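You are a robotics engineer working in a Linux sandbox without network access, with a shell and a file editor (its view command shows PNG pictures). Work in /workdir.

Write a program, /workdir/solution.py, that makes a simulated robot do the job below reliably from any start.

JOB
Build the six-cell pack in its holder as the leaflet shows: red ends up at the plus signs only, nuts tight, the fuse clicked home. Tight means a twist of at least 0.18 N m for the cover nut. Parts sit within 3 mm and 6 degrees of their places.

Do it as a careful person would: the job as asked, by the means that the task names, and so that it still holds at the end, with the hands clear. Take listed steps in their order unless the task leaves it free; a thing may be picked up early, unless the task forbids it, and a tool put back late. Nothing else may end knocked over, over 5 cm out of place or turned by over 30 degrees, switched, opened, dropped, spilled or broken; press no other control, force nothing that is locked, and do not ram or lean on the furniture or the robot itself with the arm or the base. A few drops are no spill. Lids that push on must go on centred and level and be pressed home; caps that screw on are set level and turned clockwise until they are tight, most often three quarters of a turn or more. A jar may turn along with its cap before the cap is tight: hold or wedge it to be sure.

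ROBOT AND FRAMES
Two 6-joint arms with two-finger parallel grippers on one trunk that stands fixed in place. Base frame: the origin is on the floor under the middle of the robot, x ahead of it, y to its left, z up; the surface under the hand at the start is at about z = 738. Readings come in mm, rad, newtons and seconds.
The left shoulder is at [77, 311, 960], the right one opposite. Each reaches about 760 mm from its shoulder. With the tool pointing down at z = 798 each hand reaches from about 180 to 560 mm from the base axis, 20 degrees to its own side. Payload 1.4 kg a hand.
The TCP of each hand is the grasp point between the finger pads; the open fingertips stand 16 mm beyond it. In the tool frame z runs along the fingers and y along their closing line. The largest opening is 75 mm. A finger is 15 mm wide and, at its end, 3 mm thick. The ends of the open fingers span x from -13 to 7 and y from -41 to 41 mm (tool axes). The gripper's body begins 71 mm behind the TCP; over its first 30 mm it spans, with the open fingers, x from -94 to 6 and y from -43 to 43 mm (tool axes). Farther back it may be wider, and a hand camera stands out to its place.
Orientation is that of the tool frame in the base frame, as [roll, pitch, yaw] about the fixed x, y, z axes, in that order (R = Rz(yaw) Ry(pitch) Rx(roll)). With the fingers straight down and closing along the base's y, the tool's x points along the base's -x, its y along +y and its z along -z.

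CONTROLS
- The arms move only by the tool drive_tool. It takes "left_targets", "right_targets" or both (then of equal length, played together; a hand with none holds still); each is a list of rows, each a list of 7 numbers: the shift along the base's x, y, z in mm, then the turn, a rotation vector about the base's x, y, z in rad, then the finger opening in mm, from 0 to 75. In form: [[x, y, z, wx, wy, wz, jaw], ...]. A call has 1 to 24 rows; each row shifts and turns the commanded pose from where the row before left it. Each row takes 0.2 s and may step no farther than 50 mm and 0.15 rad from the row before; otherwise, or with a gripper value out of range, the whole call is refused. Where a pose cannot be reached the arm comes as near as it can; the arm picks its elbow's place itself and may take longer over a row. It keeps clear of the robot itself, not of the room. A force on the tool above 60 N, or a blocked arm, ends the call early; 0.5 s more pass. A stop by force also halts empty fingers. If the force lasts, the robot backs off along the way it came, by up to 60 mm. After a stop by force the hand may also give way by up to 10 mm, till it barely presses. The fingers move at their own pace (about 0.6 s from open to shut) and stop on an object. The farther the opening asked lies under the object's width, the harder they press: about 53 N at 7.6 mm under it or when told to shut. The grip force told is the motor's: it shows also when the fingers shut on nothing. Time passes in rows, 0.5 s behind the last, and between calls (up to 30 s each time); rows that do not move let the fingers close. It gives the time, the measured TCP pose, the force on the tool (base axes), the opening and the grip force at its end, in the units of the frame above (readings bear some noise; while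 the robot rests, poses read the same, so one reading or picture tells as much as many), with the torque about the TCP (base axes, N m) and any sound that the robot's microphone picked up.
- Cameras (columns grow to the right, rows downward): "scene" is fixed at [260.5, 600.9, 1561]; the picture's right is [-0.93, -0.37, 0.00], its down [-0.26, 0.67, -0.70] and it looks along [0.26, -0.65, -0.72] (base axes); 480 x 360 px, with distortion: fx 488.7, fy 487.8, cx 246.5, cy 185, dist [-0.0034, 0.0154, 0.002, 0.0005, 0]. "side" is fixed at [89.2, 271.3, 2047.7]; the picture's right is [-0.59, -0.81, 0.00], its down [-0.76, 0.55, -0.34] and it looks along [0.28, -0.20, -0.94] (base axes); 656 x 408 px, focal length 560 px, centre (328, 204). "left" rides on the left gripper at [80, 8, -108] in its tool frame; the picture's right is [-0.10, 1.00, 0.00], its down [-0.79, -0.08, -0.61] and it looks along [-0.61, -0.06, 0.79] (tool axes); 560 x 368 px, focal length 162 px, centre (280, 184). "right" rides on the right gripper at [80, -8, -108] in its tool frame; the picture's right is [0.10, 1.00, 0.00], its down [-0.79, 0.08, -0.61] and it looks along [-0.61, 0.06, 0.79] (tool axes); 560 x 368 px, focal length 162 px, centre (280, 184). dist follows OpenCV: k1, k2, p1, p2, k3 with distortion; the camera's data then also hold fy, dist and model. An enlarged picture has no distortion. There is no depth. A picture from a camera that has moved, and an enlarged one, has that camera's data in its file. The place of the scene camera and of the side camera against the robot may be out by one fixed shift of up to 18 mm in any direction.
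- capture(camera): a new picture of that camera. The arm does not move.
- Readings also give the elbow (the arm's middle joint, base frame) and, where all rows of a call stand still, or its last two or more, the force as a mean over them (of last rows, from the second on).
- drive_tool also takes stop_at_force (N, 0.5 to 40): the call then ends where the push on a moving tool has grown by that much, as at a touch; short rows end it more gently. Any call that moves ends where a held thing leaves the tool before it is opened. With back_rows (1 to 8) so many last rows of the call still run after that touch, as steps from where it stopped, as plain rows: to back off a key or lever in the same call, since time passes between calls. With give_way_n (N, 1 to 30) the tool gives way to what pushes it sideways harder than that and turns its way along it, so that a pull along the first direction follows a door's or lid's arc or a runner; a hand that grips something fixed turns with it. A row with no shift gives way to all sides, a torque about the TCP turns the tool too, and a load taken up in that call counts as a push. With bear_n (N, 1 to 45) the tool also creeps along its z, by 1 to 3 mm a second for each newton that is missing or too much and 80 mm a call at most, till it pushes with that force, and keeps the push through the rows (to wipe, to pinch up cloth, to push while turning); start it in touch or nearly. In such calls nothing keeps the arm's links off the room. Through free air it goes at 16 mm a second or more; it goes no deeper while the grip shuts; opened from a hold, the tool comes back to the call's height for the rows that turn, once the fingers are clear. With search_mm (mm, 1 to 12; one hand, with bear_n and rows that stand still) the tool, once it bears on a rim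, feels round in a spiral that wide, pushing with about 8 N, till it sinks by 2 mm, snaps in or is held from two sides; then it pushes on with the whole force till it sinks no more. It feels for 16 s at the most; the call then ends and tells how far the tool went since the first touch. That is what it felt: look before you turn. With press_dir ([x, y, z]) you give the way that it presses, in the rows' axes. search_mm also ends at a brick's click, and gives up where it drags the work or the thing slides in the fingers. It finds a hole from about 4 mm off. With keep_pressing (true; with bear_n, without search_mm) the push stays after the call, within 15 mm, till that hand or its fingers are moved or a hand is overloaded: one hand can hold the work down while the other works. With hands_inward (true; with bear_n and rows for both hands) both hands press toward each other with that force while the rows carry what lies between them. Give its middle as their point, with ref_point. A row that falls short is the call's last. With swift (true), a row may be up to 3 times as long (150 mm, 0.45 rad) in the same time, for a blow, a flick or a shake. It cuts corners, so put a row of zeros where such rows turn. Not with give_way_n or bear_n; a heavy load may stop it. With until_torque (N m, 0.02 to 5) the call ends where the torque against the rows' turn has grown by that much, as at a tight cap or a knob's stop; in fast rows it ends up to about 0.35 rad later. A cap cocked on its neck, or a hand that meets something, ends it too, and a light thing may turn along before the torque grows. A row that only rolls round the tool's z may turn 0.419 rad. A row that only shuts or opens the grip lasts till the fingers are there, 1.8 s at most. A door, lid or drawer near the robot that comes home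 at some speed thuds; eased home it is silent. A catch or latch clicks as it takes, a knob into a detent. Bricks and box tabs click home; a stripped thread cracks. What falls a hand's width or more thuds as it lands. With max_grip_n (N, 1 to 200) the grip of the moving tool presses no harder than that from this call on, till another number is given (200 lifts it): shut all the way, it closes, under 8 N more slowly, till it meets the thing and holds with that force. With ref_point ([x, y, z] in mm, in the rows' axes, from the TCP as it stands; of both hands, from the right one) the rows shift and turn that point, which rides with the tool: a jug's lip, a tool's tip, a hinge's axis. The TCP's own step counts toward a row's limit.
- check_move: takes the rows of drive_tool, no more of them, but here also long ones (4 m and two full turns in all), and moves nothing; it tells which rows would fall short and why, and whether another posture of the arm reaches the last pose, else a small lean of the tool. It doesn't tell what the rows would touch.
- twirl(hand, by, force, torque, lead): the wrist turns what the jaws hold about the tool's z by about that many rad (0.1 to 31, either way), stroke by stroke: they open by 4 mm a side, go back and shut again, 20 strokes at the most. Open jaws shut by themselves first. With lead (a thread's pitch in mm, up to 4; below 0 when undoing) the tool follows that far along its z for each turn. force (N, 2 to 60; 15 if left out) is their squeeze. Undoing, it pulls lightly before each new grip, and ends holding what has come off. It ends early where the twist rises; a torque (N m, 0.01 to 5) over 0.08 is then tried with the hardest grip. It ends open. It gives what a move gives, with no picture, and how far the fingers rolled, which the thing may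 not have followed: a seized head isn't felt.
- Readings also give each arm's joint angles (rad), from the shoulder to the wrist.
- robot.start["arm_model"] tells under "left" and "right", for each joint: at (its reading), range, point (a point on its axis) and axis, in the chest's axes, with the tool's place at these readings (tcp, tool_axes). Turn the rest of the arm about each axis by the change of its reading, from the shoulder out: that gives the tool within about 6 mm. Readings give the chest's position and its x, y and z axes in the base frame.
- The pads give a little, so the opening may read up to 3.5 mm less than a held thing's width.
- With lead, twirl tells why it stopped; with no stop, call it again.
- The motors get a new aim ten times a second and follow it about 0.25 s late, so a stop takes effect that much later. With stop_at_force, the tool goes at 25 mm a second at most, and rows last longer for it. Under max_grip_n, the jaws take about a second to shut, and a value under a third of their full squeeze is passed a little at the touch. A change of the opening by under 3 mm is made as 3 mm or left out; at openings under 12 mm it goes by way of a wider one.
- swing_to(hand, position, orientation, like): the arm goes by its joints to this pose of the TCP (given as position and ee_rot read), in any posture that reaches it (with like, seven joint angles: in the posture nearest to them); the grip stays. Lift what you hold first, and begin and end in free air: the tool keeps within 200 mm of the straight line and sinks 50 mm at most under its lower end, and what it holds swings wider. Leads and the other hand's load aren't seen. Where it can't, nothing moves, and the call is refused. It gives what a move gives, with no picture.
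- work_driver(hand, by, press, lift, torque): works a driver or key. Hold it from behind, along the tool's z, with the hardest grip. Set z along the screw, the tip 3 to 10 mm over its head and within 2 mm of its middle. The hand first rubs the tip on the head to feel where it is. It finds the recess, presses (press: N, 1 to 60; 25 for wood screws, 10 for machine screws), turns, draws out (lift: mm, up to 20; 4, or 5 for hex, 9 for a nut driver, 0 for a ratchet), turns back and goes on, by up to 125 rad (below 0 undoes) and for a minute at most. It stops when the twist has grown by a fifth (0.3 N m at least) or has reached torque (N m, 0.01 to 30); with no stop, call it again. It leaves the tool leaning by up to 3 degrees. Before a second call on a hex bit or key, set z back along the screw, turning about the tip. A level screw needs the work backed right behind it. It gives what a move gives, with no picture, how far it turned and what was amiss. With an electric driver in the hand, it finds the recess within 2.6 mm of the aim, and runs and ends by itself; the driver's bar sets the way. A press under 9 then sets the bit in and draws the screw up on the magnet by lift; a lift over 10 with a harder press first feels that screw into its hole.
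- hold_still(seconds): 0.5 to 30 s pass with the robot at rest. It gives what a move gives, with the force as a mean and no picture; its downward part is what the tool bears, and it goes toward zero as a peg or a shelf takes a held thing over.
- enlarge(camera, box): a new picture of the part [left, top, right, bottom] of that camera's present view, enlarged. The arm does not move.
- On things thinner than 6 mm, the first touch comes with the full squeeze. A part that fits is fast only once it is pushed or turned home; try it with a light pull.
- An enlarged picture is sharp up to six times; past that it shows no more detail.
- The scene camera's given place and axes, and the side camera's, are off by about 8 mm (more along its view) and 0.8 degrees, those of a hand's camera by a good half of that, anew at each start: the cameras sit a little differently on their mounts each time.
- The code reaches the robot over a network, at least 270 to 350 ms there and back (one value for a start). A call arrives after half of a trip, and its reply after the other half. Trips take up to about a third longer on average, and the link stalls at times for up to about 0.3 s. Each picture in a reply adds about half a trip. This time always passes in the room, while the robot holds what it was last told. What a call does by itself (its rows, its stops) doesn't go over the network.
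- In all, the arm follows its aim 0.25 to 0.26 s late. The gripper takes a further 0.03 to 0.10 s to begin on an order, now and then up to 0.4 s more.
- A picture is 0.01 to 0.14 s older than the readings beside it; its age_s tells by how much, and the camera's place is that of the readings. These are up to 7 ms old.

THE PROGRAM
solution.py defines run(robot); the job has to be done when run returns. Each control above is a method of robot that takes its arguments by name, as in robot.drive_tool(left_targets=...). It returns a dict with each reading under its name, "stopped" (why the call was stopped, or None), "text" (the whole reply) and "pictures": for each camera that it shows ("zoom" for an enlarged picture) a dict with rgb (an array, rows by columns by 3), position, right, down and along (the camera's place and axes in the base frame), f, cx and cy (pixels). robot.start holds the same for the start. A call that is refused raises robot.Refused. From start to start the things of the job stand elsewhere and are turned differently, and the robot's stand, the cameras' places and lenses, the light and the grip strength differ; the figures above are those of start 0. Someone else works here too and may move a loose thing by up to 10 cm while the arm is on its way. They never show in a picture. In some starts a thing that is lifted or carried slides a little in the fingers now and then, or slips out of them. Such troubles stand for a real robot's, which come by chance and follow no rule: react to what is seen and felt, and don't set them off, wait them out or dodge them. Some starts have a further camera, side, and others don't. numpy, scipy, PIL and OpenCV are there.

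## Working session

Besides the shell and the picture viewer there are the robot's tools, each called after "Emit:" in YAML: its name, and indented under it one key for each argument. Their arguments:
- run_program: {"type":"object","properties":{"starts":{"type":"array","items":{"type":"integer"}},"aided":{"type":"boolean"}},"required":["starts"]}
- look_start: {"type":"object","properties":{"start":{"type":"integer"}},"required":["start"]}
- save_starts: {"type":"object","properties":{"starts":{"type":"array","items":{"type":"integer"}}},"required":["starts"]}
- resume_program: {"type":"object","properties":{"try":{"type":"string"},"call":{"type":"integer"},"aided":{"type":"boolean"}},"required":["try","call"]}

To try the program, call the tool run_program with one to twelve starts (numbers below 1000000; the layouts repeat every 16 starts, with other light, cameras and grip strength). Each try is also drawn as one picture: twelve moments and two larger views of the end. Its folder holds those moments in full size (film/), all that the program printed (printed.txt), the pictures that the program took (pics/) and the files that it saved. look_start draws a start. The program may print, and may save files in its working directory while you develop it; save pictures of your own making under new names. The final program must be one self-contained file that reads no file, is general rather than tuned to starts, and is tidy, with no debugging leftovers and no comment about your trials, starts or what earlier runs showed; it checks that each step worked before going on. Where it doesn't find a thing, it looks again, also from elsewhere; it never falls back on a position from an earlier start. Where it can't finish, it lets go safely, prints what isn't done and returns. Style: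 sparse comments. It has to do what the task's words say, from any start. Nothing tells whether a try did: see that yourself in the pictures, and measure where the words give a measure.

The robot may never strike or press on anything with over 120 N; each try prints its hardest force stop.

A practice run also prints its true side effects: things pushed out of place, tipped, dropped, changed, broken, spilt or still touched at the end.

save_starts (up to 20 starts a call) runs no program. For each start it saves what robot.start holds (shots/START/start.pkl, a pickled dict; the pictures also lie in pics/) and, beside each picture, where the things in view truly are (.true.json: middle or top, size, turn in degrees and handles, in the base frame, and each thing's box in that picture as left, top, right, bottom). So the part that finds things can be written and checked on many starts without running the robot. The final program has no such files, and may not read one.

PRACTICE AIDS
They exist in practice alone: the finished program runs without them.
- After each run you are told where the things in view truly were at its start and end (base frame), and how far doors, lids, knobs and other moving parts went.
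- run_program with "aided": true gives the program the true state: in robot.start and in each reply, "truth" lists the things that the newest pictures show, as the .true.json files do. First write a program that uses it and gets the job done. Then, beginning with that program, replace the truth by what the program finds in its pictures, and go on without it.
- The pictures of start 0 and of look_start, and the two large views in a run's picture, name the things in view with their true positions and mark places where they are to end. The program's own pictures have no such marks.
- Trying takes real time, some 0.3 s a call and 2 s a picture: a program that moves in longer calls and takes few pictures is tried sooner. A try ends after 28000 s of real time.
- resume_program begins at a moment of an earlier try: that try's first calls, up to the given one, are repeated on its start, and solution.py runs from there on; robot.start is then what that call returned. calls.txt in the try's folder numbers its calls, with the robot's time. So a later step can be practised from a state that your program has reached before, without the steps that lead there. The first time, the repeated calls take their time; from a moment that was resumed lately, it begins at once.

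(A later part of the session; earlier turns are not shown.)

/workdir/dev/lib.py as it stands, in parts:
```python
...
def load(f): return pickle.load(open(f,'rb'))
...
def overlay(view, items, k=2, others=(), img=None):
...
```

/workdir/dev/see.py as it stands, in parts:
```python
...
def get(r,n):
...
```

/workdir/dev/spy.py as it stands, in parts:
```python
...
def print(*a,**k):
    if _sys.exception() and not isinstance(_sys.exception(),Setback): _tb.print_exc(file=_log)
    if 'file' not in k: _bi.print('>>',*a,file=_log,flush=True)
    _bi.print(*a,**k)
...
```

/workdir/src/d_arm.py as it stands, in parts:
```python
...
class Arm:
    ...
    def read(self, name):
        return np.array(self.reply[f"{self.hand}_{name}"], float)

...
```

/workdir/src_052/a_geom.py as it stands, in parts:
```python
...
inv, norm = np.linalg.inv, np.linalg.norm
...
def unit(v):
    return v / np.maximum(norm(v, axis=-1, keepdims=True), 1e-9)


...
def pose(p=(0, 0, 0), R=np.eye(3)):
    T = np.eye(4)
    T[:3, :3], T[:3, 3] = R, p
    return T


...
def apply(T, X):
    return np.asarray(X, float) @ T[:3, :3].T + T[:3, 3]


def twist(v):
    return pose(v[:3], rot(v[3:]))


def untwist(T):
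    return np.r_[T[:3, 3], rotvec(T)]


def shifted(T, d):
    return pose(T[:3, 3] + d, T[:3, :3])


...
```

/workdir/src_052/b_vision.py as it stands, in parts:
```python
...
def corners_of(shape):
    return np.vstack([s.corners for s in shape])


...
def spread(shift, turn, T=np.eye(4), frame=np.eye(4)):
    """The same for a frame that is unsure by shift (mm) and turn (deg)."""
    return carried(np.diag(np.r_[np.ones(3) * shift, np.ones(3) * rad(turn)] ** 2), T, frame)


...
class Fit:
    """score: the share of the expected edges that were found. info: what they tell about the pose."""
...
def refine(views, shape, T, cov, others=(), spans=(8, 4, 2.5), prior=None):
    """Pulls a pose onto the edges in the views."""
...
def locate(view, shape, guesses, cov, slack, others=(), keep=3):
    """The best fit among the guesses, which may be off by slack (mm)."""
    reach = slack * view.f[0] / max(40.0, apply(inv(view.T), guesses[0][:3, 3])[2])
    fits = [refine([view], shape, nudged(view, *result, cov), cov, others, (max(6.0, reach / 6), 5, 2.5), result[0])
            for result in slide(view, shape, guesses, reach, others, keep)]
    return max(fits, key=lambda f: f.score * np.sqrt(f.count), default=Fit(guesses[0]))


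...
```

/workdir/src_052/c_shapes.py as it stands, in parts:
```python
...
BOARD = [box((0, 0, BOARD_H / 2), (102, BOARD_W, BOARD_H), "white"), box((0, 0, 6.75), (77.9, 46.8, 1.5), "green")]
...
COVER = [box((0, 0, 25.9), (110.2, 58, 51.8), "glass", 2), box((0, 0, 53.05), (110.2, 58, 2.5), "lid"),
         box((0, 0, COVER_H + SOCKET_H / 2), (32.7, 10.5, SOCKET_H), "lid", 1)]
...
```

```bash
cd /workdir; cat dev/see.py dev/spy.py dev/f.sh; cat src/f_scene.py
```

```text
"""see.py RUN cols scale n1 n2 ... : tiles the pictures of a run with their fits"""
from lib import *
def run_dir(r): return sorted(glob.glob(f'/workdir/runs/{r.replace(".","_start")}*'))[0]
def get(r,n):
    d=load(f'{run_dir(r)}/v/{n:04d}.pkl'); d['rgb']=cv2.imread(f'{run_dir(r)}/v/{n:04d}.png')[:,:,::-1].copy()
    v=View(d,d['T']); v.arm=type('A',(),dict(width=d['width'],grey=d.get('grey',tone(np.median(d['rgb'],axis=(0,1)))))); v.tool=d['tool']; v.d=d; v.fits=[]
    f=f'{run_dir(r)}/v/{n:04d}.fits'
    if os.path.exists(f):
        with open(f,'rb') as o:
            while True:
                try: v.fits.append(pickle.load(o))
                except EOFError: break
    def shp(s): return globals()[s] if s in globals() else fingers(d['width']) if s=='shape4' else HOLDER+CASE
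    for x in v.fits: x['shape']=shp(x['shape']); x['others']=[(shp(s),T,g) for s,T,g in x['others']]
    return v
if __name__=='__main__':
    os.path.exists('/workdir/out/a.png') and os.remove('/workdir/out/a.png')
    r,cols,k=sys.argv[1],int(sys.argv[2]),float(sys.argv[3]); ims=[]
    for n in sys.argv[4:]:
        plain=n.endswith('p'); v=get(r,int(n.rstrip('p'))); im=cv2.resize(v.rgb[:,:,::-1],None,fx=k,fy=k,interpolation=cv2.INTER_CUBIC)
        for x in ([] if plain else v.fits): im=overlay(v,[(x['shape'],x['T'])],k,x['others'],im)
        im=np.ascontiguousarray(im[::-1,::-1]); cv2.putText(im,n,(4,16),0,0.55,(0,255,255),1); ims.append(im)
    while len(ims)%cols: ims.append(0*ims[0])
    cv2.imwrite('/workdir/out/a.png',np.vstack([np.hstack(ims[i:i+cols]) for i in range(0,len(ims),cols)]))
import pickle as _pk, time as _tm, sys as _sys, os as _os, traceback as _tb, builtins as _bi
np.set_printoptions(precision=2, suppress=True, linewidth=220)
_log=None; _n=[0,0]
def say(*a):
    print(*[round(float(x),2) if isinstance(x,(float,np.floating)) else x for x in a],file=_log,flush=True)
def print(*a,**k):
    if _sys.exception() and not isinstance(_sys.exception(),Setback): _tb.print_exc(file=_log)
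    if 'file' not in k: _bi.print('>>',*a,file=_log,flush=True)
    _bi.print(*a,**k)
def _who(depth=2,n=2):
    f=_sys._getframe(depth); out=[]
    while f and len(out)<n:
        if f.f_code.co_name not in('play','move','shift','zoom','look','<lambda>','_play','_locate','_zoom','_grip','<listcomp>','<genexpr>'): out.append(f.f_code.co_name)
        f=f.f_back
    return '<'.join(out)
def show(T): return f"{np.round(T[:3,3],1)} {np.round(np.degrees(Rotation.from_matrix(T[:3,:3]).as_euler('xyz')),1)}"
def showtool(T): return f"{np.round(T[:3,3],1)} y{np.degrees(heading(np.cross(T[:3,1],EZ))):.0f} t{np.degrees(np.arctan2(-T[2,0],-T[2,2])):.0f}"
class _Abort(BaseException): pass
class _Robot:
    def __init__(s,r): s._r=r; s.start=r.start; s.Refused=r.Refused
    def __getattr__(s,name):
        f=getattr(s._r,name)
        def call(**k):
            _n[1]+=1; r=f(**k)
            if _n[1]>globals().get('MOST',1400): raise _Abort('dev abort')
            if name not in('enlarge','capture') and _notes(r): say('   NOTE',_n[1],*_notes(r))
            if r.get('truth'):
                with open('truth.pkl','ab') as o: _pk.dump((_n[1],r['truth']),o)
            if name=='drive_tool':
                with open('rows.pkl','ab') as o: _pk.dump((_n[1],k,{a:b for a,b in r.items() if a not in('pictures','truth')}),o)
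            return r
        return call
def _notes(r): return [l for l in r['text'].split('\n') if l and not l.startswith(('time:','left_','right_','chest','stops so far','left joints allow','right joints allow'))]
def _state(self): return f"F{np.round(self.read('contact_force')).astype(int)} M{np.round(self.read('torque'),2)} w{self.width}/{self.read('grip_force'):.0f}"
_play0=Arm.play
def _play(self,path,loads=None,**o):
    try: _play0(self,path,loads,**o)
    finally:
        if abs(self.load).max()>0: o=dict(o,load=round(float(self.load[2]),1))
        say(f"#{_n[1]} {self.hand[0]} {_who()} n{len(path)} {showtool(path[-1])} miss{np.round(self.T[:3,3]-path[-1][:3,3],1)}",_state(self),o or '')
Arm.play=_play
_grip0=Arm.grip
def _grip(self,jaw,*a,**k):
    n=_n[1]; _grip0(self,jaw,*a,**k)
    if n<_n[1]: say(f"#{_n[1]} {self.hand[0]} {_who()} grip {jaw:.0f}",_state(self))
Arm.grip=_grip
def _wrap(cls,name,after=None,before=None):
    f=getattr(cls,name)
    def _locate(*a,**k):
        if before: before(*a,**k)
        t=_tm.process_time(); r=f(*a,**k); t=_tm.process_time()-t
        if after: after(r,t,*a)
        return r
    setattr(cls,name,_locate)
def _plan(p): return p and f"{p.arm.hand} ease {p.ease:.2f} w{p.width}{' RELAY'*bool(p.then)} sw{np.degrees(p.swivel):.0f} x{apply(p.grasp,PINCH)[0]:.0f} from {showtool(p.start@p.grasp)} to {showtool(p.goal@p.grasp)}"
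_wrap(Gauge,'read',lambda r,t,g,*a: say('   GAUGE',show(inv(pose(g.seat[:3,3]*(1,1,0)))@g.pose@inv(pose(R=g.seat[:3,:3]))),'hold',show(g.arm.hold)))
_wrap(Job,'rise',lambda r,t,j,arm,thing,*a: say('   RISE',thing.kind.name,r))
_wrap(Bench,'pick',before=lambda j,thing,plan: say('PICK',thing.kind.name,_plan(plan)))
_wrap(Bench,'stopover',lambda r,t,*a: say('STOPOVER',_plan(r),f'{t:.1f}s'))
_wrap(Bench,'survey',lambda r,t,j,*a: say('SURVEY',f'{t:.1f}s table {j.table:.1f}',*[f'\n      {x.kind.name} {show(x.T)}' for x in j.built[:2]+j.loose]))
_KINDS={k.name:k for k in list(globals().values()) if isinstance(k,Kind)}
def _keep(j,n,*a):
    say(f'STEP {n-2} call {_n[1]} t={j.arms[0].reply["time"]:.0f}/{j.arms[1].reply["time"]:.0f} cpu {_tm.process_time():.0f}')
    _pk.dump(dict(call=_n[1],table=j.table,built=[(t.kind.name,t.T) for t in j.built],loose=[(t.kind.name,t.T) for t in j.loose],
        arms=[{k:v for k,v in a.__dict__.items() if k not in('robot','reply','held')} for a in j.arms]),open(f'state{n-2}.pkl','wb'))
_wrap(Job,'step',before=_keep)
def restore(robot,path):
    d=_pk.load(open(path,'rb')); robot.start=dict(robot.start,pictures={a['hand']:a['lens'] for a in d['arms']})
    j=Job(robot); j.table=d['table']; j.built,j.loose=([Thing(_KINDS[k],T) for k,T in d[key]] for key in('built','loose'))
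    for a,x in zip(j.arms,d['arms']): a.__dict__.update(x)
    _n[1]=d['call']; return j
_zoom0=Arm.view
def _zoom(self,frame):
    v=_zoom0(self,frame); v.n=_n[1]
    if _sys._getframe(2).f_code.co_name=='panorama': return v
    _os.makedirs('v',exist_ok=True)
    cv2.imwrite(f'v/{v.n:04d}.png',v.rgb[:,:,::-1])
    _pk.dump(dict(f=v.f[0],cx=v.centre[0]+.5,cy=v.centre[1]+.5,T=v.T,tool=v.tool,q=v.q,hand=self.hand,width=self.width,grey=self.grey,who=_who()),open(f'v/{v.n:04d}.pkl','wb'))
    return v
Arm.view=_zoom
def _name(shape):
    return next((k for k,x in globals().items() if x is shape),f'shape{len(shape)}')
_locate0=locate
def _locate(view,shape,guesses,cov,slack,others=(),keep=3):
    t=_tm.process_time(); f=_locate0(view,shape,guesses,cov,slack,others,keep); t=_tm.process_time()-t
    n=getattr(view,'n',0)
    if _who(n=1) in('trials','proof'): return f
    say(f"  @{n} {_who(n=2)} {_name(shape)} s{f.score:.2f} n{f.count} {show(f.T)} moved{np.round(f.T[:3,3]-guesses[0][:3,3],1)} {t:.1f}s")
    if n:
        with open(f'v/{n:04d}.fits','ab') as o: _pk.dump(dict(shape=_name(shape),T=f.T,guesses=guesses,cov=cov,slack=slack,others=[(_name(s),T,g) for s,T,g in others],score=f.score),o)
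    return f
locate=_locate
_run0=run
def run(robot):
    global _log
    _log=open('log.txt','w'); _pk.dump({a:b for a,b in robot.start.items() if a!='pictures'},open('start.pkl','wb')); t=_tm.time()
    try: _run0(_Robot(robot))
    except (Exception,_Abort):
        _tb.print_exc(file=_log); _bi.print(_tb.format_exc()[-600:])
    say('calls',_n[1],'real',_tm.time()-t,'cpu',_tm.process_time())
f () 
{ 
    python dev/lg.py $1 $2 $3 -v | grep -v "^ @" | sed 's/ hold.*//; s/ M\[[^]]*\]//' | tr '\n' ' ' | sed 's/#/\n#/g' | cut -c1-175;
    echo
}


# ------------------------------------------------------------ finding things

AREA = np.array([(190, -520), (735, 520)])
STOCK = {CELL_RACK: 1, CONTACT_BOARD: 1, PLUS: 3, MINUS: 3, PACK_COVER: 1, FUSE_RACK: 1, PLUG_FUSE: 1, COVER_NUT: 2}
CUES = {"warm": (4.5, 0, -4.5), "red": (2.2, -1.5, -0.7), "cool": (-5, 5, 0), "blue": (-11, 0, 11),
        "dark": (-1.6, -1.6, -1.6), "light": (1.1, 1.1, 1.1)}
LEANS = rad([(0, 0, 0), (22, 0, 0), (-22, 0, 0), (0, 22, 0), (0, -22, 0)])
ARM_DOUBT = spread(7, 0.7)
OTHER_WAY_UP = {PLUS: MINUS, MINUS: PLUS}


def on_table(T, shift, height, lean, turn, fallen):
    """Covariance of the pose of a thing that rests on something."""
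    return spread((shift, shift, height + 6 * fallen), (lean + 8 * fallen, lean + 8 * fallen, turn), T, flat(T[:3, 3]))


def clash(thing, other):
    """Whether two things would take up the same room. The blocks have holes for things to stand in."""
    if {thing.kind, other.kind} & {CELL_RACK, FUSE_RACK}:
        return other.kind.hull.distance(apply(inv(other.T), [thing.middle]), 1) < 0
    return thing.kind.hull.gap(thing.T, other.kind.hull, other.T) < -8 or norm(thing.middle - other.middle) < 10


class Scene:
    """What lies where. The pack's parts are in built, the holder and the case first; all else is loose."""

    def __init__(self):
        self.built, self.loose, self.table = [], [], 738.0

    def rest(self, *things):
        return [t for t in self.built + self.loose if t not in things]

    def scenery(self, view, middle, *things, skew=np.eye(4)):
        """The other bodies that may hide a place, or lie behind it."""
        near = [t for t in self.rest(*things) if norm(t.middle - middle) < 120 + t.kind.hull.radius]
        return [(fingers(view.arm.width), view.tool, 1.5), *((t.kind.shape, skew @ t.T, 0.0) for t in near)]

    def patches(self, view, cue, fallen):
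        """(pixel, radius in mm, height of what it lies on) for each unexplained patch of this colour."""
        mask = (view.shades @ np.float32(CUES[cue]) > 1).astype(np.uint8)
        for shape, T in [(fingers(view.arm.width), view.tool), *((t.kind.shape, t.T) for t in self.rest())]:
            for solid in shape:
                corners = apply(T, solid.corners)
                unlike = fallen and (tone(solid.paint) - tone(PAINT["table"])) @ CUES[cue] < 0.8
                if apply(inv(view.T), corners)[:, 2].min() > 10 and not unlike:
                    outline = cv2.convexHull(np.int32(view.project(corners).round()))
                    cv2.polylines(cv2.fillConvexPoly(mask, outline, 0), [outline], True, 0, 7)
        _, _, stats, middles = cv2.connectedComponentsWithStats(cv2.morphologyEx(mask, cv2.MORPH_OPEN, np.ones((3, 3))))
        found, eye = [], view.T[:3, 3]
        for uv, area in zip(middles[1:], stats[1:, 4]):
            place, ray = view.on_level(uv, self.table + 15), view.rays([uv])
            if (place[:2] > AREA[0] - 40).all() and (place[:2] < AREA[1] + 40).all():
                behind = [eye[2] + ray[0, 2] * cast(t.kind.shape, t.T, eye, ray)[0][0] for t in self.rest() if fallen]
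                radius = np.sqrt(area / np.pi) * apply(inv(view.T), place)[2] / view.f[0]
                found += [(uv, radius, ground) for ground in {self.table, max([self.table, *behind])}]
        return sorted(found, key=lambda patch: -patch[1])

    def tell_apart(self, views, thing):
        """Turns a thing end for end where the colours say so. True if it did."""
        if thing.kind in OTHER_WAY_UP:
            twin = Thing(OTHER_WAY_UP[thing.kind], thing.T)
        elif len(thing.kind.turns) == 1:
            twin = Thing(thing.kind, thing.T @ flat((0, 0, 0), np.pi))
        else:
            return False
        own, other = (sum(agreement(view, t.kind.shape, t.T, self.scenery(view, t.middle, thing)) for view in views)
                      for t in (thing, twin))
        if other > own:
            thing.kind, thing.T = twin.kind, twin.T
        return other > own

    def proof(self, views, thing):
        """How well the views bear a thing out, 0 to 1. Its pose is taken from the one that shows it best."""
        kind, seen = thing.kind, []
        for view in views:
            others = self.scenery(view, thing.middle, thing)
            fit = locate(view, kind.shape, [thing.T], on_table(thing.T, 6, 2, 0.5, 1, thing.fallen), 10, others, 2)
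            seen.append((fit.count * (0.3 + 0.7 * agreement(view, kind.shape, fit.T, others)), fit))
        count, best = max(seen, key=FIRST)
        thing.T = best.T
        outside = (thing.middle[:2] != np.clip(thing.middle[:2], *AREA)).any()
        if count < 20 or outside or any(clash(thing, t) for t in self.rest(thing)):
            return 0.0
        return sum(map(FIRST, seen)) / sum(fit.expected for _, fit in seen)

    def trials(self, views, view, kind, fallen, uv, radius, ground):
        """(how sure, thing) for each face on which a thing that shows as this patch may rest."""
        size = kind.hull.radius
        leans = LEANS if fallen and not kind.small else LEANS[:1]
        for face in kind.faces[:None if fallen else 2] if 0.12 * size < radius < 1.4 * size else ():
            middle = apply(face, kind.hull.middle)
            at = view.on_level(uv, ground + middle[2])
            period = 360 / len(kind.turns) if abs(face[2, 2]) > 0.9 else 360
            guesses = [flat(at, yaw) @ pose(R=rot(lean)) @ pose(-middle) @ face
                       for yaw in rad(np.arange(0, period, 10 if size > 50 else 15)) for lean in leans]
            height, lean = {PACK: (20, 4), PLUG_FUSE: (4, 15)}.get(kind, (2, 0.5))
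            cov, others = on_table(face, size, height, lean, 8 if period > 15 else 0.1, fallen), self.scenery(view, at)
            fit = locate(view, kind.shape, guesses, cov, 3 + 0.6 * size, others, 2 + len(guesses) // 8)
            if fit.score > 0.35:
                thing = Thing(kind, refine([view], kind.shape, fit.T, cov, others, (5, 2.5)).T, fallen)
                self.tell_apart(views, thing)
                sure, sunk = self.proof(views, thing), max(0, self.table - 4 - thing.corners[:, 2].min())
                yield sure - (face is not kind.faces[0]) * 1.8 / size - 0.02 * sunk * fallen, thing

    def search(self, views, kind, level, fallen=False):
        """Gives the things of this kind that the views show and that are not yet known."""
        for cue, view in itertools.product(kind.cues[1:] if fallen else kind.cues[:1], views):
            tried = []
            while fresh := [p for p in self.patches(view, cue, fallen) if all(norm(p[0] - uv) > 2 for uv in tried)]:
                for uv, group in itertools.groupby(fresh, lambda patch: tuple(patch[0])):
                    tried.append(uv)
                    trials = (trial for patch in group for trial in self.trials(views, view, kind, fallen, *patch))
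                    sure, thing = max(trials, key=FIRST, default=(0, None))
                    if sure > level:
                        yield thing
                        break

    def lacking(self, kind):
        kinds = {kind, OTHER_WAY_UP.get(kind, kind)}
        return max(0, sum(map(STOCK.get, kinds)) - sum(t.kind in kinds for t in self.rest()))

    def search_rack(self, views, rack):
        for T in sorted((rack.T @ pose((36 * i - 90, 0, 6)) for i in range(6)), key=lambda T: T[0, 3]):
            if self.lacking(PLUS) and all(norm(t.T[:3, 3] - T[:3, 3]) > 15 for t in self.rest(rack)):
                cells = [Thing(kind, T) for kind in (PLUS, MINUS)]
                sure, cell = max(((self.proof(views, cell), cell) for cell in cells), key=FIRST)
                if sure > 0.5 and norm(cell.T[:3, 3] - T[:3, 3]) < 12:
                    self.loose.append(cell)

    def take_stock(self, views, level, fallen=False):
        for kind in STOCK:
            for thing in itertools.islice(self.search(views, kind, level, fallen), self.lacking(kind)):
                self.loose.append(thing)
            for rack in [t for t in self.loose if t.kind is kind is CELL_RACK]:
                self.search_rack(views, rack)
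        for cell in self.loose:
            if cell.kind in OTHER_WAY_UP and not cell.upright and sum(t.kind is cell.kind for t in self.rest()) > 3:
                cell.kind, cell.T = OTHER_WAY_UP[cell.kind], cell.T @ pose(EZ * CELL_H, rot(EY * np.pi))

    def anchor(self, view, skew, cov, afresh, extra=(), doubted=None):
        """Where the view shows the pack, as a shift from where it is known to be, and the covariance at the case.

        The case has play in the holder, and the cover on the case, so their places are brought up to date.
        """
        def find(thing, play, slack):
            unsure = carried(cov, thing.T, case.T) + play
            others = [*self.scenery(view, thing.middle, thing, skew=skew), *extra]
            return locate(view, thing.kind.shape, [skew @ thing.T], unsure, slack, others, 1 + slack // 5), unsure

        holder, case = self.built[:2]
        bodies = [holder, case, *(t for t in self.built if t.kind is PACK_COVER and t is not doubted)]
        if afresh:
            fit, thing = max(((find(t, 0, 18)[0], t) for t in bodies),
                             key=lambda found: found[0].count * found[0].score)
            skew = fit.T @ inv(thing.T)
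        for thing in bodies:
            play = spread((0.6, 0.6, 0.05), (0.05, 0.05, 0.5)) * {holder: 0, case: 1}.get(thing, 0.3)
            fit, unsure = find(thing, play, 3)
            if fit.good:
                moved = thing.T @ twist(play @ np.linalg.solve(unsure, untwist(inv(skew @ thing.T) @ fit.T)))
                move = flat((*moved[:2, 3], thing.T[2, 3]), heading(moved[:3, 0])) @ inv(thing.T)
                for above in self.built[1:] if thing is case else [thing]:
                    above.T = move @ above.T
                skew, cov = fit.T @ inv(thing.T), carried(fit.cov(unsure), case.T, thing.T)
        return skew, cov
```

```bash
cd /workdir; python dev/lg.py 053.212 545 600 -v | grep -E "COVER|GAUGE|PICK|>>" | sed 's/ [0-9.]*s$//' | cut -c1-200 | head -60
```

```text
 @547 sight_held<insert COVER s0.74 n393 [495.7 102.6 863.1] [0.1 0.3 98] moved[-0.6 -0.2 0.3]
 @547 sight_held<insert COVER s0.73 n388 [495.7 102.6 863.1] [-0 0.3 97.8] moved[-27.5 -4.3 -7]
 @548 read<__init__ COVER s0.86 n438 [494.9 105.4 862.2] [0.8 -0 99] moved[0.5 5.1 0.1]
 @549 read<__init__ COVER s0.81 n429 [495.7 102.5 863.1] [0.1 0.5 97.6] moved[-0 -0.1 0.1]
 GAUGE [-2.9 -3.7 113.5] [-0.5 -0.2 0.6] hold [43.3 1.6 58.5] [-135.4 -0.9 90.5]
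 @551 read<feed COVER s0.85 n470 [497.2 98.4 842.3] [0.4 0.1 98] moved[-1 -2 -0.3]
 @552 read<feed COVER s0.71 n383 [500 100.9 841.2] [-0.6 0.6 96.1] moved[0.6 -0.3 0]
 GAUGE [-0 0.6 91.3] [-0.1 -0.1 -0.2] hold [42.9 1.2 58.9] [-135.7 -2 91]
 @554 read<feed COVER s0.89 n472 [497.2 98.9 837.4] [0.2 0.1 98] moved[-1.4 -1.4 0.5]
 @555 read<feed COVER s0.70 n374 [500.3 100 837.5] [-0.7 0.7 96] moved[-0 -0.1 0]
 GAUGE [0.7 -0 87.4] [0 -0.2 -0.3] hold [42.8 1.1 58.9] [-135.7 -2.1 91]
 @557 read<feed COVER s0.82 n444 [499.9 99.4 830.2] [-1 -0.4 98.3] moved[-1.3 -1.4 0.2]
 @558 read<feed COVER s0.75 n375 [503.6 102 829.7] [-1.9 0.1 96.5] moved[-0.2 0 -0]
 GAUGE [-0.1 3.4 80.1] [1.5 0.4 0.3] hold [43 1.2 58.7] [-135.6 -2.1 91]
 @560 read<feed COVER s0.91 n486 [501.3 104.5 828.5] [-0.7 -0.8 99] moved[1.9 3.7 -1.8]
 @561 read<feed COVER s0.83 n440 [501.2 101.3 829.5] [-0.5 0.2 97.3] moved[-0.4 0.2 -0.2]
 GAUGE [0.7 1.2 80.7] [0.6 0.2 0.3] hold [43.4 1.4 58.6] [-135.2 -1.2 90.6]
 @563 read<feed COVER s0.88 n473 [502.1 103.2 828.9] [-0.4 -0.5 98.8] moved[1.3 3.9 -2.4]
 @564 read<feed COVER s0.83 n425 [502.7 101.1 829.3] [-0.4 0.5 96.9] moved[0.2 0 0]
 GAUGE [0.8 2.7 80.6] [0.4 0.1 0.2] hold [43.3 1.4 58.7] [-135.2 -1.4 90.7]
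 @566 read<feed COVER s0.86 n457 [501.3 103.2 829] [-0.2 -0.6 98.5] moved[1.1 3.9 -1.8]
 @567 read<feed COVER s0.82 n435 [501.2 101.1 829.2] [-0.1 0.2 96.9] moved[-0.3 0 0.2]
 GAUGE [0.7 1.7 80.6] [0.3 0.3 0.1] hold [43.4 1.5 58.4] [-135.2 -1 90.6]
 @569 read<feed COVER s0.89 n476 [500.9 103.4 829.1] [0 -0.3 98.3] moved[1.8 4.1 -1.7]
 @570 read<feed COVER s0.81 n426 [500.9 100.6 829.4] [0.1 0.7 96.4] moved[0 -0.1 -0]
 GAUGE [0.8 1.1 80.9] [0 -0.1 -0.2] hold [43.4 1.4 58.4] [-135.2 -1.3 90.7]
 @572 read<feed COVER s0.93 n510 [495.4 100 823] [1.6 0.7 97.8] moved[-1.5 -2.1 -0.5]
 @573 read<feed COVER s0.79 n414 [498.8 102.6 821.3] [1.1 0.9 97] moved[0.2 0.1 -0.2]
 GAUGE [-2.6 -0.3 72.1] [-1.2 -0.6 -0.1] hold [43.3 1.5 58.7] [-135.2 -1.1 90.6]
 @575 read<feed COVER s0.95 n499 [495.7 99.6 818.2] [0.6 0.2 98] moved[-1.2 -1.1 0.9]
 @576 read<feed COVER s0.80 n422 [498.9 101.8 816.8] [-0.1 0.4 97] moved[0.1 -0.1 0]
 GAUGE [-2.1 -0.2 67.3] [-0.2 -0.1 0.1] hold [43.2 1.4 58.7] [-135.3 -1.3 90.7]
 @578 read<feed COVER s0.97 n509 [495.8 97.6 804.4] [0.5 0 98] moved[-2.1 -2.7 0.3]
 @579 read<feed COVER s0.73 n373 [499.4 99.8 803.2] [-0.5 0.5 96] moved[0.4 -0.2 0.2]
 GAUGE [0.1 -0.5 53.5] [-0.2 0.1 -0.1] hold [42.9 1.2 58.8] [-135.6 -2.2 91.1]
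 @581 read<feed COVER s0.93 n454 [495.7 97.5 798.8] [0.6 -0 97.9] moved[-2 -2.6 0.9]
 @582 read<feed COVER s0.73 n373 [499.2 99.8 797.4] [-0.4 0.4 95.9] moved[-0 -0 -0]
 GAUGE [0.1 -0.6 47.9] [-0.3 0.1 -0.2] hold [42.9 1.2 58.8] [-135.6 -2.2 91.1]
 @584 read<feed COVER s0.93 n449 [496.1 97.4 794.7] [0.3 0.3 98.1] moved[-1.6 -2.1 0.7]
 @585 read<feed COVER s0.73 n378 [499.6 99.7 793.6] [-0.7 0.7 96.4] moved[-0 -0 0]
 GAUGE [0.3 -0.2 43.7] [-0 -0.2 -0] hold [42.9 1.2 58.8] [-135.6 -2.1 91]
 @587 read<feed COVER s0.96 n472 [496.9 97.4 794.6] [-0.2 0.1 98.3] moved[-2 -2.4 0.4]
 @588 read<feed COVER s0.73 n379 [500.6 99.7 793.2] [-1.2 0.6 96.3] moved[0.1 0 0]
 GAUGE [0.3 0.4 43.7] [0.5 -0 -0] hold [42.9 1.2 58.8] [-135.6 -2.2 91]
 @590 read<feed COVER s0.95 n461 [496.6 97.3 794.6] [-0 0.2 98.4] moved[-1.7 -2 0.8]
 @591 read<feed COVER s0.75 n390 [499.8 99.4 792.9] [-1 0.6 96.5] moved[-0 0 -0]
 GAUGE [0.3 0.1 43.7] [0.3 -0.1 0.1] hold [42.9 1.2 58.8] [-135.6 -2.1 91]
 @593 read<feed COVER s0.95 n461 [496.6 97.3 794.5] [-0 0.2 98.3] moved[-1.6 -2.4 0.6]
 @594 read<feed COVER s0.75 n381 [499.7 99.4 792.7] [-0.9 0.7 96.4] moved[0.1 -0.1 -0]
 GAUGE [0.4 0 43.6] [0.2 -0.2 0.1] hold [42.9 1.1 58.8] [-135.7 -2.2 91]
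 @596 read<feed COVER s0.94 n457 [496.4 97.3 794.6] [0.3 0.2 98.3] moved[-1.7 -2.1 0.8]
 @597 read<feed COVER s0.74 n382 [499.5 99.4 792.5] [-0.6 0.6 96.5] moved[-0.2 0 -0]
 GAUGE [0.3 -0.2 43.7] [-0.1 -0.1 0.1] hold [43 1.1 58.7] [-135.6 -2 91]
 @599 read<feed COVER s0.94 n459 [496.4 97.3 794.7] [0.4 0 98.3] moved[-1.8 -2.3 0.4]
 @600 read<feed COVER s0.73 n371 [499.6 99.6 792.5] [-0.5 0.4 96.5] moved[0.1 -0 -0]
 GAUGE [0.2 -0.1 43.8] [-0.2 0.1 0] hold [42.9 1.1 58.8] [-135.6 -2.1 91]
```

```bash
cd /workdir/dev; cat > multi.py <<'E'
"""multi.py RUN.START n : local optima round the last logged fit of a picture"""
from see import *
for n in sys.argv[2:]:
    v=get(sys.argv[1],int(n)); x=v.fits[-1]; res=[]
    rng=np.random.default_rng(0)
    for i in range(60):
        d=rng.normal(size=6)*(2.5,2,2,.02,.02,.02)
        T=x['T']@twist(d); f=refine([v],x['shape'],T,spread(3,3),x['others'],(6,5,2.5)); f=refine([v],x['shape'],f.T,spread(3,3),x['others'],(6,5,2.5))
        res.append((f.score,f.count,untwist(inv(x['T'])@f.T)*(1,1,1,57,57,57)))
    res.sort(key=lambda r:-r[0]); print(n,'logged',round(x['score'],2),'f',v.f[0], 'dist',norm(v.T[:3,3]-x['T'][:3,3]))
    last=None
    for s,c,d in res[:30]:
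        if last is None or norm(d-last)>0.7: print('  ',round(s,2),c,d.round(1)); last=d
E
python multi.py 053.212 547 597; python lg.py 053.212 595 598 -v | sed 's/ [0-9.]*s$//' | cut -c1-200
```

```text
547 logged 0.73 f 461.0 dist 168.08367785090653
   0.85 450 [-2.1  4.4  1.   0.8 -0.2  0.4]
   0.75 396 [ 0.   0.  -0.1  0.1 -0.1  0.2]
   0.73 391 [-3.2  1.   0.4 -0.1 -0.7  2. ]
   0.72 385 [-0.  -0.   0.1 -0.1  0.1 -0.2]
   0.72 387 [-3.2  1.   0.4 -0.1 -0.7  2. ]
   0.72 384 [-0.  -0.   0.1 -0.1  0.1 -0.2]
   0.6 318 [ 4.7  4.5  1.   0.8 -0.2  0.5]
   0.58 308 [ 1.  -1.1 -2.2  2.1 -0.1  0.2]
   0.58 301 [-4.9  3.9 -1.3  3.3  1.1 -3.3]
   0.57 302 [ 4.4  3.1  0.9  0.3 -1.3  3.5]
   0.56 302 [ 3.9  0.5  0.4 -0.3 -0.1  0.2]
   0.55 290 [ 2.4  3.  -1.4  3.  -0.2  0.7]
   0.54 285 [ 0.7 -0.2  3.6 -4.2 -2.4  5.8]
   0.54 287 [ 4.5  0.5  0.4 -0.3 -0.1  0.2]
   0.43 235 [ 1.3  0.3 -1.  -2.5 -0.2  0.3]
597 logged 0.74 f 314.2 dist 168.34808436527607
   0.8 411 [-1.8  5.   0.9  1.1 -0.7  1.7]
   0.75 390 [-0.   0.1  0.   0.   0.  -0.1]
   0.7 356 [ 0.6 -1.5 -0.2 -0.4  0.5 -1.4]
   0.68 336 [-0.8 -3.4 -0.5 -0.9 -1.   2.5]
   0.67 340 [ 1.1 -3.  -0.5 -0.7  0.6 -1.6]
   0.67 345 [-2.9  1.6  0.3  0.4 -1.1  3.1]
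   0.67 349 [-2.9  2.1  0.4  0.5 -1.4  3.9]
   0.67 338 [ 0.9 -1.8 -0.3 -0.5  0.8 -2.2]
   0.65 336 [-2.9  2.6  0.4  0.6 -1.5  4.3]
== 053_start212
#595 l feed<insert n1 [481.8 93.4 858.2] y7 t43 miss[5.5 0.9 5.5] F[-4 5 3] M[-0.18 -0.06 -0.01] w31.8/54 {'load': -1.2}
 @596 find<anchor HOLDER s0.85 n455 [499 100.2 750.4] [0.1 0 -82.1] moved[0 -0 0]
 @596 find<anchor CASE s0.85 n338 [498.3 99.8 750.4] [0.1 0 -81.9] moved[-0 -0 -0]
 @596 read<feed COVER s0.94 n457 [496.4 97.3 794.6] [0.3 0.2 98.3] moved[-1.7 -2.1 0.8]
 @597 find<anchor HOLDER s0.79 n199 [496.8 99.8 749.2] [-0.3 0.1 -82.3] moved[0.1 0 -0.2]
 @597 find<anchor CASE s0.91 n317 [496.2 99.4 749.2] [-0.3 0.1 -82.1] moved[0.1 0 -0.1]
 @597 read<feed COVER s0.74 n382 [499.5 99.4 792.5] [-0.6 0.6 96.5] moved[-0.2 0 -0]
 GAUGE [0.3 -0.2 43.7] [-0.1 -0.1 0.1] hold [43 1.1 58.7] [-135.6 -2 91]
#598 l wiggle<feed n24 [481.8 93.4 858.2] y7 t43 miss[5.9 1 5.8] F[-1 0 2] M[-0.1 -0.01 -0.04] w31.8/54 {'load': -1.2}
```

```bash
cd /workdir/dev; cat > polish.py <<'E'
"""polish.py RUN... : does a depth polish better the sight_held fits of big parts"""
from see import *
tot=0
for run in sys.argv[1:]:
  for d in sorted(glob.glob(f'/workdir/runs/{run}_start*')):
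    if not os.path.isdir(d): continue
    r=run+'.'+d.split('_start')[1]
    for f in sorted(glob.glob(d+'/v/*.pkl')):
        if not load(f)['who'].startswith('sight_held<insert'): continue
        n=int(f[-8:-4]); v=get(r,n)
        if len(v.fits)<2 or not (v.fits[0]['shape'] is COVER or v.fits[0]['shape'] is BOARD): continue
        x=v.fits[1] if v.fits[1]['score']>v.fits[0]['score']+.08 else v.fits[0]
        mid=apply(x['T'],corners_of(x['shape']).mean(0)); ray=unit(mid-v.T[:3,3]); out=[]
        g=locate(v,x['shape'],[shifted(x['T'],ray*k) for k in (-6,-3,3,6)],spread(3,2),4,x['others'],4)
        rng=np.random.default_rng(0); best=g
        for i in range(12):
            T=x['T']@twist(rng.normal(size=6)*(2.5,2.5,2,.02,.02,.02)); h=refine([v],x['shape'],T,spread(3,3),x['others'],(6,6,5,2.5))
            if h.score>best.score: best=h
        tot+=1
        if best.score>x['score']+.03: print(r,n,'cover' if x['shape'] is COVER else 'board',f"{x['score']:.2f} polish {g.score:.2f}",untwist(inv(x['T'])@g.T)[:3].round(1),f'multi {best.score:.2f}',untwist(inv(x['T'])@best.T)[:3].round(1),flush=True)
print(tot)
E
time python polish.py 052 053
```

```text
052.200 305 board 0.69 polish 0.78 [-5.8  1.5 -1.2] multi 0.78 [-5.8  1.5 -1.2]
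052.200 356 cover 0.75 polish 0.90 [ 1.4  3.3 -0.1] multi 0.90 [ 1.4  3.3 -0.1]
052.203 304 cover 0.68 polish 0.87 [-0.9  3.6  1. ] multi 0.87 [-0.9  3.6  1. ]
052.204 324 cover 0.76 polish 0.89 [ 3.   0.  -0.1] multi 0.89 [ 3.   0.  -0.1]
052.210 324 cover 0.78 polish 0.82 [1.2 3.  0.1] multi 0.94 [ 1.3  3.3 -0.7]
052.62 434 cover 0.80 polish 0.86 [ 4.2 -0.6  0.3] multi 0.86 [ 4.2 -0.6  0.3]
052.62 456 cover 0.75 polish 0.89 [ 4.6 -1.9  0.7] multi 0.89 [ 4.6 -1.9  0.7]
052.62 505 cover 0.69 polish 0.91 [ 3.8 -0.5 -0.2] multi 0.91 [ 3.2 -0.4 -0.1]
052.70 317 cover 0.69 polish 0.83 [ 3.6  0.  -0.6] multi 0.83 [ 3.6  0.  -0.6]
052.70 333 cover 0.78 polish 0.78 [3.4 0.  0.2] multi 0.90 [1.  0.1 0.1]
053.212 547 cover 0.74 polish 0.85 [-2.2  4.4  1. ] multi 0.85 [-2.2  4.4  1. ]
053.212 605 cover 0.71 polish 0.82 [-1.3  3.4  0.6] multi 0.82 [-1.3  3.4  0.6]
053.212 642 cover 0.70 polish 0.81 [-1.8  5.1  0.9] multi 0.81 [-1.8  5.1  0.9]
053.212 676 cover 0.69 polish 0.83 [-1.8  5.1  0.9] multi 0.83 [-1.8  5.1  0.9]
053.212 731 cover 0.69 polish 0.79 [-1.3  3.4  0.6] multi 0.79 [-1.3  3.4  0.6]
053.212 768 cover 0.70 polish 0.79 [-1.8  5.1  0.9] multi 0.79 [-1.8  5.1  0.9]
053.213 280 board 0.86 polish 0.87 [-0.  0.  0.] multi 0.90 [-0.3  0.   0. ]
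053.213 338 cover 0.77 polish 0.97 [-2.   0.2  0.2] multi 0.97 [-2.   0.2  0.2]
053.214 329 cover 0.69 polish 0.73 [-3.4  0.  -0.5] multi 0.73 [-3.4  0.  -0.5]
053.216 351 cover 0.82 polish 0.80 [-1.7  3.   0. ] multi 0.90 [-3.   0.  -0.5]
053.219 319 cover 0.70 polish 0.88 [-0.9  3.9  1. ] multi 0.88 [-0.9  3.9  1. ]
58
real	0m41.396s
user	0m38.448s
sys	0m0.503s
```

```bash
cd /workdir/dev; cat > polish.py <<'E'
"""polish.py RUN... : does a polish better the sight_held fits of big parts"""
from see import *
def A(v,x,fit,cov):
    for _ in range(2):
        ray=unit(apply(fit.T,corners_of(x['shape']).mean(0))-v.T[:3,3])
        fit=max(fit,locate(v,x['shape'],[shifted(fit.T,ray*k) for k in (-6,-3,0,3,6)],cov,4,x['others'],5),key=lambda f:f.score)
    return fit
def B(v,x,fit,cov):
    for _ in range(2):
        fit=max([fit,*(refine([v],x['shape'],fit.T@pose((a,b,0)),cov,x['others'],(6,6,5,2.5)) for a,b in itertools.product((-3.5,0,3.5),repeat=2))],key=lambda f:f.score)
    return fit
def C(v,x,fit,cov):
    for _ in range(2):
        ray=unit(apply(fit.T,corners_of(x['shape']).mean(0))-v.T[:3,3])
        fit=max([fit,*(locate(v,x['shape'],[shifted(fit.T,ray*k)],cov,4,x['others'],2) for k in (-5,0,5))],key=lambda f:f.score)
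    return fit
S=[];TT=np.zeros(3)
for run in sys.argv[1:]:
  for d in sorted(glob.glob(f'/workdir/runs/{run}_start*')):
    if not os.path.isdir(d): continue
    r=run+'.'+d.split('_start')[1]
    for f in sorted(glob.glob(d+'/v/*.pkl')):
        if not load(f)['who'].startswith('sight_held<insert'): continue
        n=int(f[-8:-4]); v=get(r,n)
        if len(v.fits)<2 or not (v.fits[0]['shape'] is COVER or v.fits[0]['shape'] is BOARD): continue
        x=v.fits[1] if v.fits[1]['score']>v.fits[0]['score']+.08 else v.fits[0]
        fit=Fit(x['T']); fit.score=x['score']; fs=[]
        for i,m in enumerate((A,B,C)): t=time.time(); fs.append(m(v,x,fit,spread(3,2))); TT[i]+=time.time()-t
        best=max(fs,key=lambda f:f.score); S.append([x['score']]+[f.score for f in fs])
        if min(f.score for f in fs)<best.score-.03 or best.score<.8: print(r,n,'cover' if x['shape'] is COVER else 'board',f"{x['score']:.2f}",*[f"{g.score:.2f}{untwist(inv(x['T'])@g.T)[:3].round(1)}" for g in fs],flush=True)
print(len(S),np.mean(S,0),TT/len(S))
E
time python polish.py 051 052 053
```

```text
051.16 81 cover 0.73 0.73[-0.  0.  0.] 0.73[-0.  0.  0.] 0.96[0.5 4.4 1.1]
051.46 80 cover 0.74 0.89[-0.8  4.2  0.8] 0.74[0. 0. 0.] 0.89[-0.8  4.2  0.8]
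051.62 61 cover 0.66 0.66[-0.  0.  0.] 0.70[ 2.4  0.1 -0.4] 0.70[ 4.3  0.3 -0.7]
052.200 305 board 0.69 0.81[-6.6  1.8 -1.4] 0.69[0. 0. 0.] 0.80[-5.8  1.5 -1.2]
052.203 304 cover 0.68 0.87[-0.9  3.6  1. ] 0.68[0. 0. 0.] 0.87[-0.9  3.6  1. ]
052.70 333 cover 0.78 0.79[0. 0. 0.] 0.79[0. 0. 0.] 0.79[0. 0. 0.]
053.212 731 cover 0.69 0.79[-1.3  3.4  0.6] 0.79[-1.3  3.4  0.6] 0.79[-1.3  3.4  0.6]
053.212 768 cover 0.70 0.80[-1.8  5.1  0.9] 0.79[-1.8  5.1  0.9] 0.80[-1.8  5.1  0.9]
053.212 848 cover 0.79 0.79[0. 0. 0.] 0.79[0. 0. 0.] 0.79[0. 0. 0.]
053.214 329 cover 0.69 0.74[-3.4  0.  -0.5] 0.74[-3.4  0.  -0.5] 0.74[-3.4  0.  -0.5]
053.219 319 cover 0.70 0.88[-0.9  3.9  1. ] 0.70[ 0. -0.  0.] 0.89[-0.9  3.9  1. ]
68 [0.83 0.87 0.86 0.88] [0.37 0.66 0.42]
real	1m43.511s
user	1m40.821s
sys	0m1.258s
```

```bash
cd /workdir/dev; cat > pol2.py <<'E'
from see import *
def C(v,x,fit,cov):
    for _ in range(2):
        ray=unit(apply(fit.T,corners_of(x['shape']).mean(0))-v.T[:3,3])
        fit=max([fit,*(locate(v,x['shape'],[shifted(fit.T,ray*k)],cov,4,x['others'],2) for k in (-5,0,5))],key=lambda f:f.score)
    return fit
ims=[]
for a in sys.argv[1:]:
    r,n=a.split(':'); v=get(r,int(n)); x=v.fits[1] if v.fits[1]['score']>v.fits[0]['score']+.08 else v.fits[0]
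    fit=Fit(x['T']); fit.score=x['score']; g=C(v,x,fit,spread(3,2))
    ims.append(np.hstack([np.ascontiguousarray(overlay(v,[(x['shape'],T)],1.2,x['others'],cv2.resize(v.rgb[:,:,::-1],None,fx=1.2,fy=1.2))[::-1,::-1]) for T in (x['T'],g.T)]))
cv2.imwrite('/workdir/out/a.png',np.vstack(ims))
E
python pol2.py 052.200:305 053.214:329 051.62:61
```

```text
(no output)
```

View /workdir/out/a.png

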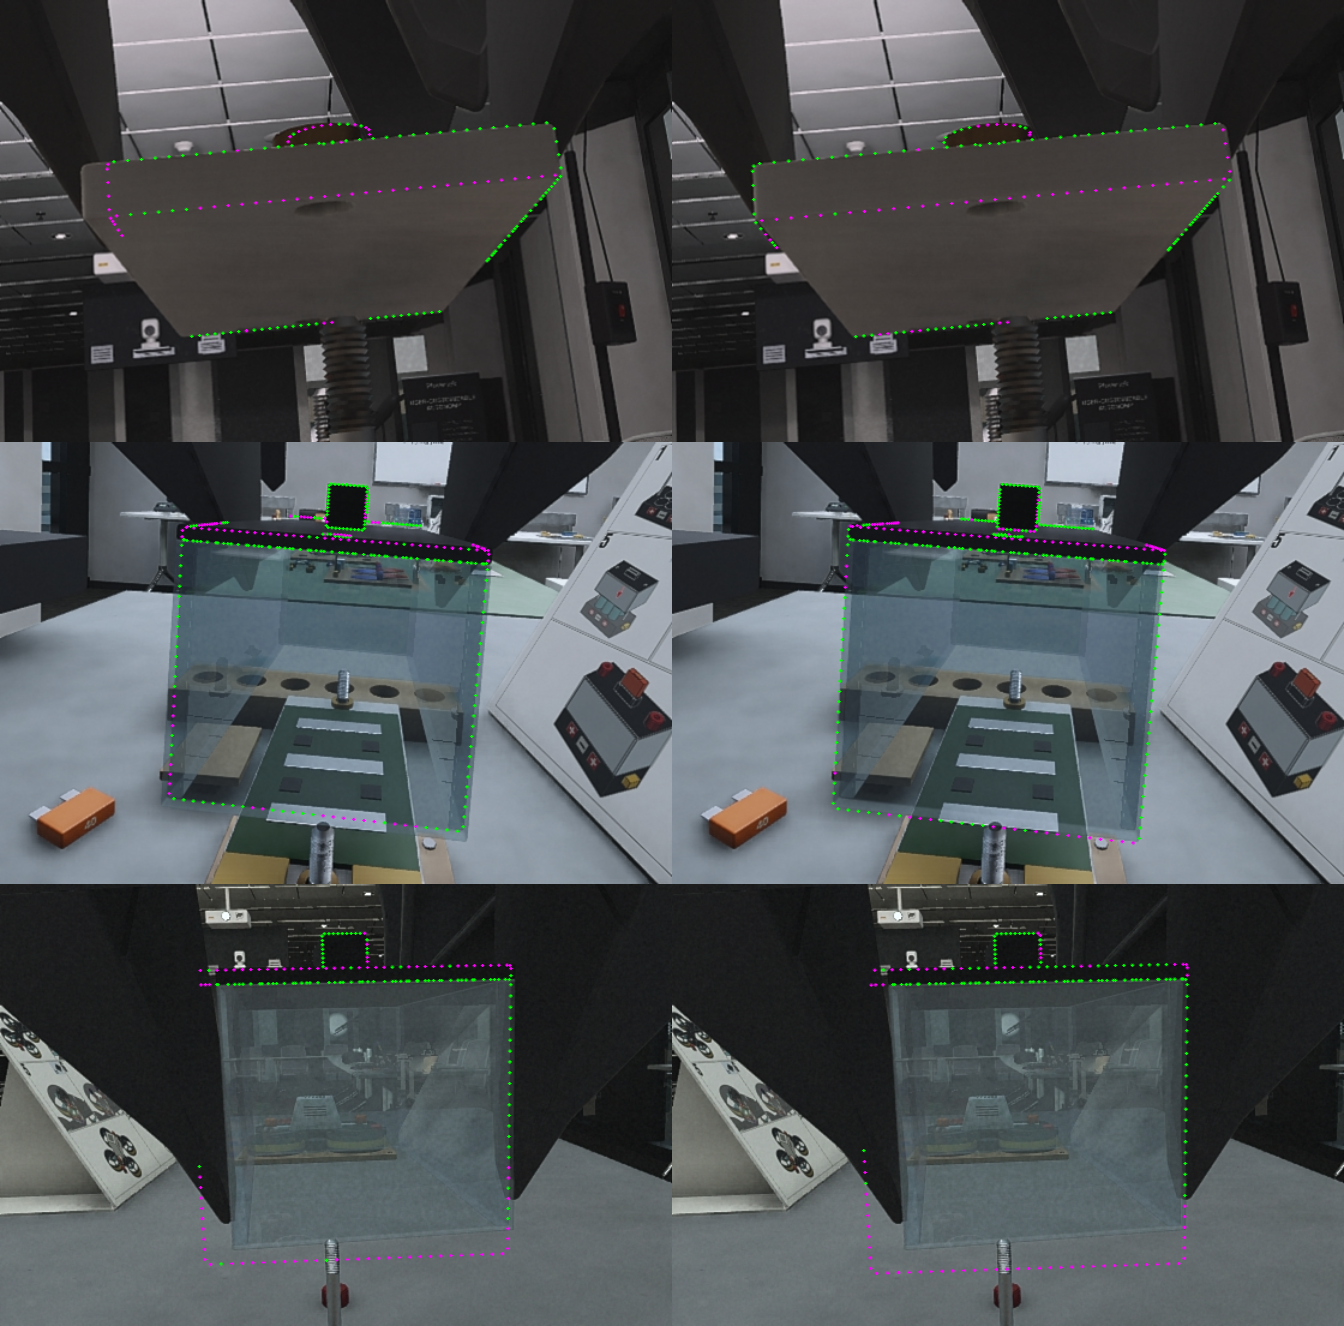

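```bash
cd /workdir/dev; python - <<'E'
s=open('polish.py').read()
i=s.index('def A'); j=s.index('def C')
s=s[:i]+'''def A(v,x,fit,cov):
    ray=unit(fit.T[:3,3]-v.T[:3,3]); ray=unit(apply(fit.T,corners_of(x['shape']).mean(0))-v.T[:3,3])
    for ks in ((-15,-10,-5,0,5,10,15),(-4,0,4)):
        fit=max([fit,*(locate(v,x['shape'],[shifted(fit.T,ray*k)],cov,4,x['others'],2) for k in ks)],key=lambda f:f.score)
    return fit
def B(v,x,fit,cov):
    ray=unit(apply(fit.T,corners_of(x['shape']).mean(0))-v.T[:3,3])
    for step in (12,6,4):
        fit=max([fit,*(locate(v,x['shape'],[shifted(fit.T,ray*k*step)],cov,4,x['others'],2) for k in (-1,0,1))],key=lambda f:f.score)
    return fit
'''+s[j:]
open('polish.py','w').write(s)
E
time python polish.py 051 052 053 047 038
```

```text
051.62 61 cover 0.66 0.70[ 4.3  0.3 -0.7] 0.70[-9.   1.7  2.7] 0.70[ 4.3  0.3 -0.7]
052.70 333 cover 0.78 0.79[0. 0. 0.] 0.79[0. 0. 0.] 0.79[0. 0. 0.]
053.212 731 cover 0.69 0.79[-1.3  3.4  0.6] 0.79[-1.3  3.4  0.6] 0.79[-1.3  3.4  0.6]
053.212 768 cover 0.70 0.80[-1.8  5.1  0.9] 0.80[-1.8  5.1  0.9] 0.80[-1.8  5.1  0.9]
053.212 848 cover 0.79 0.79[0. 0. 0.] 0.79[0. 0. 0.] 0.79[0. 0. 0.]
053.214 329 cover 0.69 0.74[-3.4  0.  -0.5] 0.71[-6.4  0.3 -0.3] 0.74[-3.4  0.  -0.5]
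053.216 309 board 0.78 0.79[-5.1  1.5 -1.1] 0.79[-5.1  1.5 -1. ] 0.79[-5.1  1.5 -1.1]
047.110 342 cover 0.70 0.71[ 3.4 -2.5  0.4] 0.71[ 3.4 -2.5  0.4] 0.71[ 3.4 -2.5  0.4]
047.56 291 board 0.77 0.79[ 0. -0.  0.] 0.79[ 0. -0.  0.] 0.79[ 0. -0.  0.]
047.56 333 cover 0.77 0.79[-1.7  3.2  0.1] 0.79[-1.7  3.2  0.1] 0.79[-1.7  3.2  0.1]
038.54 316 board 0.78 0.78[-0.  0.  0.] 0.78[-0.  0.  0.] 0.78[-0.   0.   0.1]
038.54 374 cover 0.76 0.76[0. 0. 0.] 0.76[0. 0. 0.] 0.76[0. 0. 0.]
038.65 374 cover 0.79 0.89[-1.7  2.5  0.1] 0.89[-1.7  2.5  0.1] 0.81[-0.   0.1  0. ]
038.66 294 cover 0.71 0.73[1.4 3.4 0.1] 0.73[1.4 3.4 0.1] 0.73[1.4 3.4 0.1]
038.66 307 cover 0.64 0.72[2.3 4.4 0.1] 0.75[1.3 3.3 0.1] 0.72[2.3 4.4 0.1]
038.70 335 cover 0.76 0.77[0.  0.1 0. ] 0.77[0.  0.1 0. ] 0.77[0.  0.1 0. ]
113 [0.83 0.87 0.87 0.87] [0.72 0.64 0.42]
real	3m30.358s
user	3m22.304s
sys	0m3.811s
```

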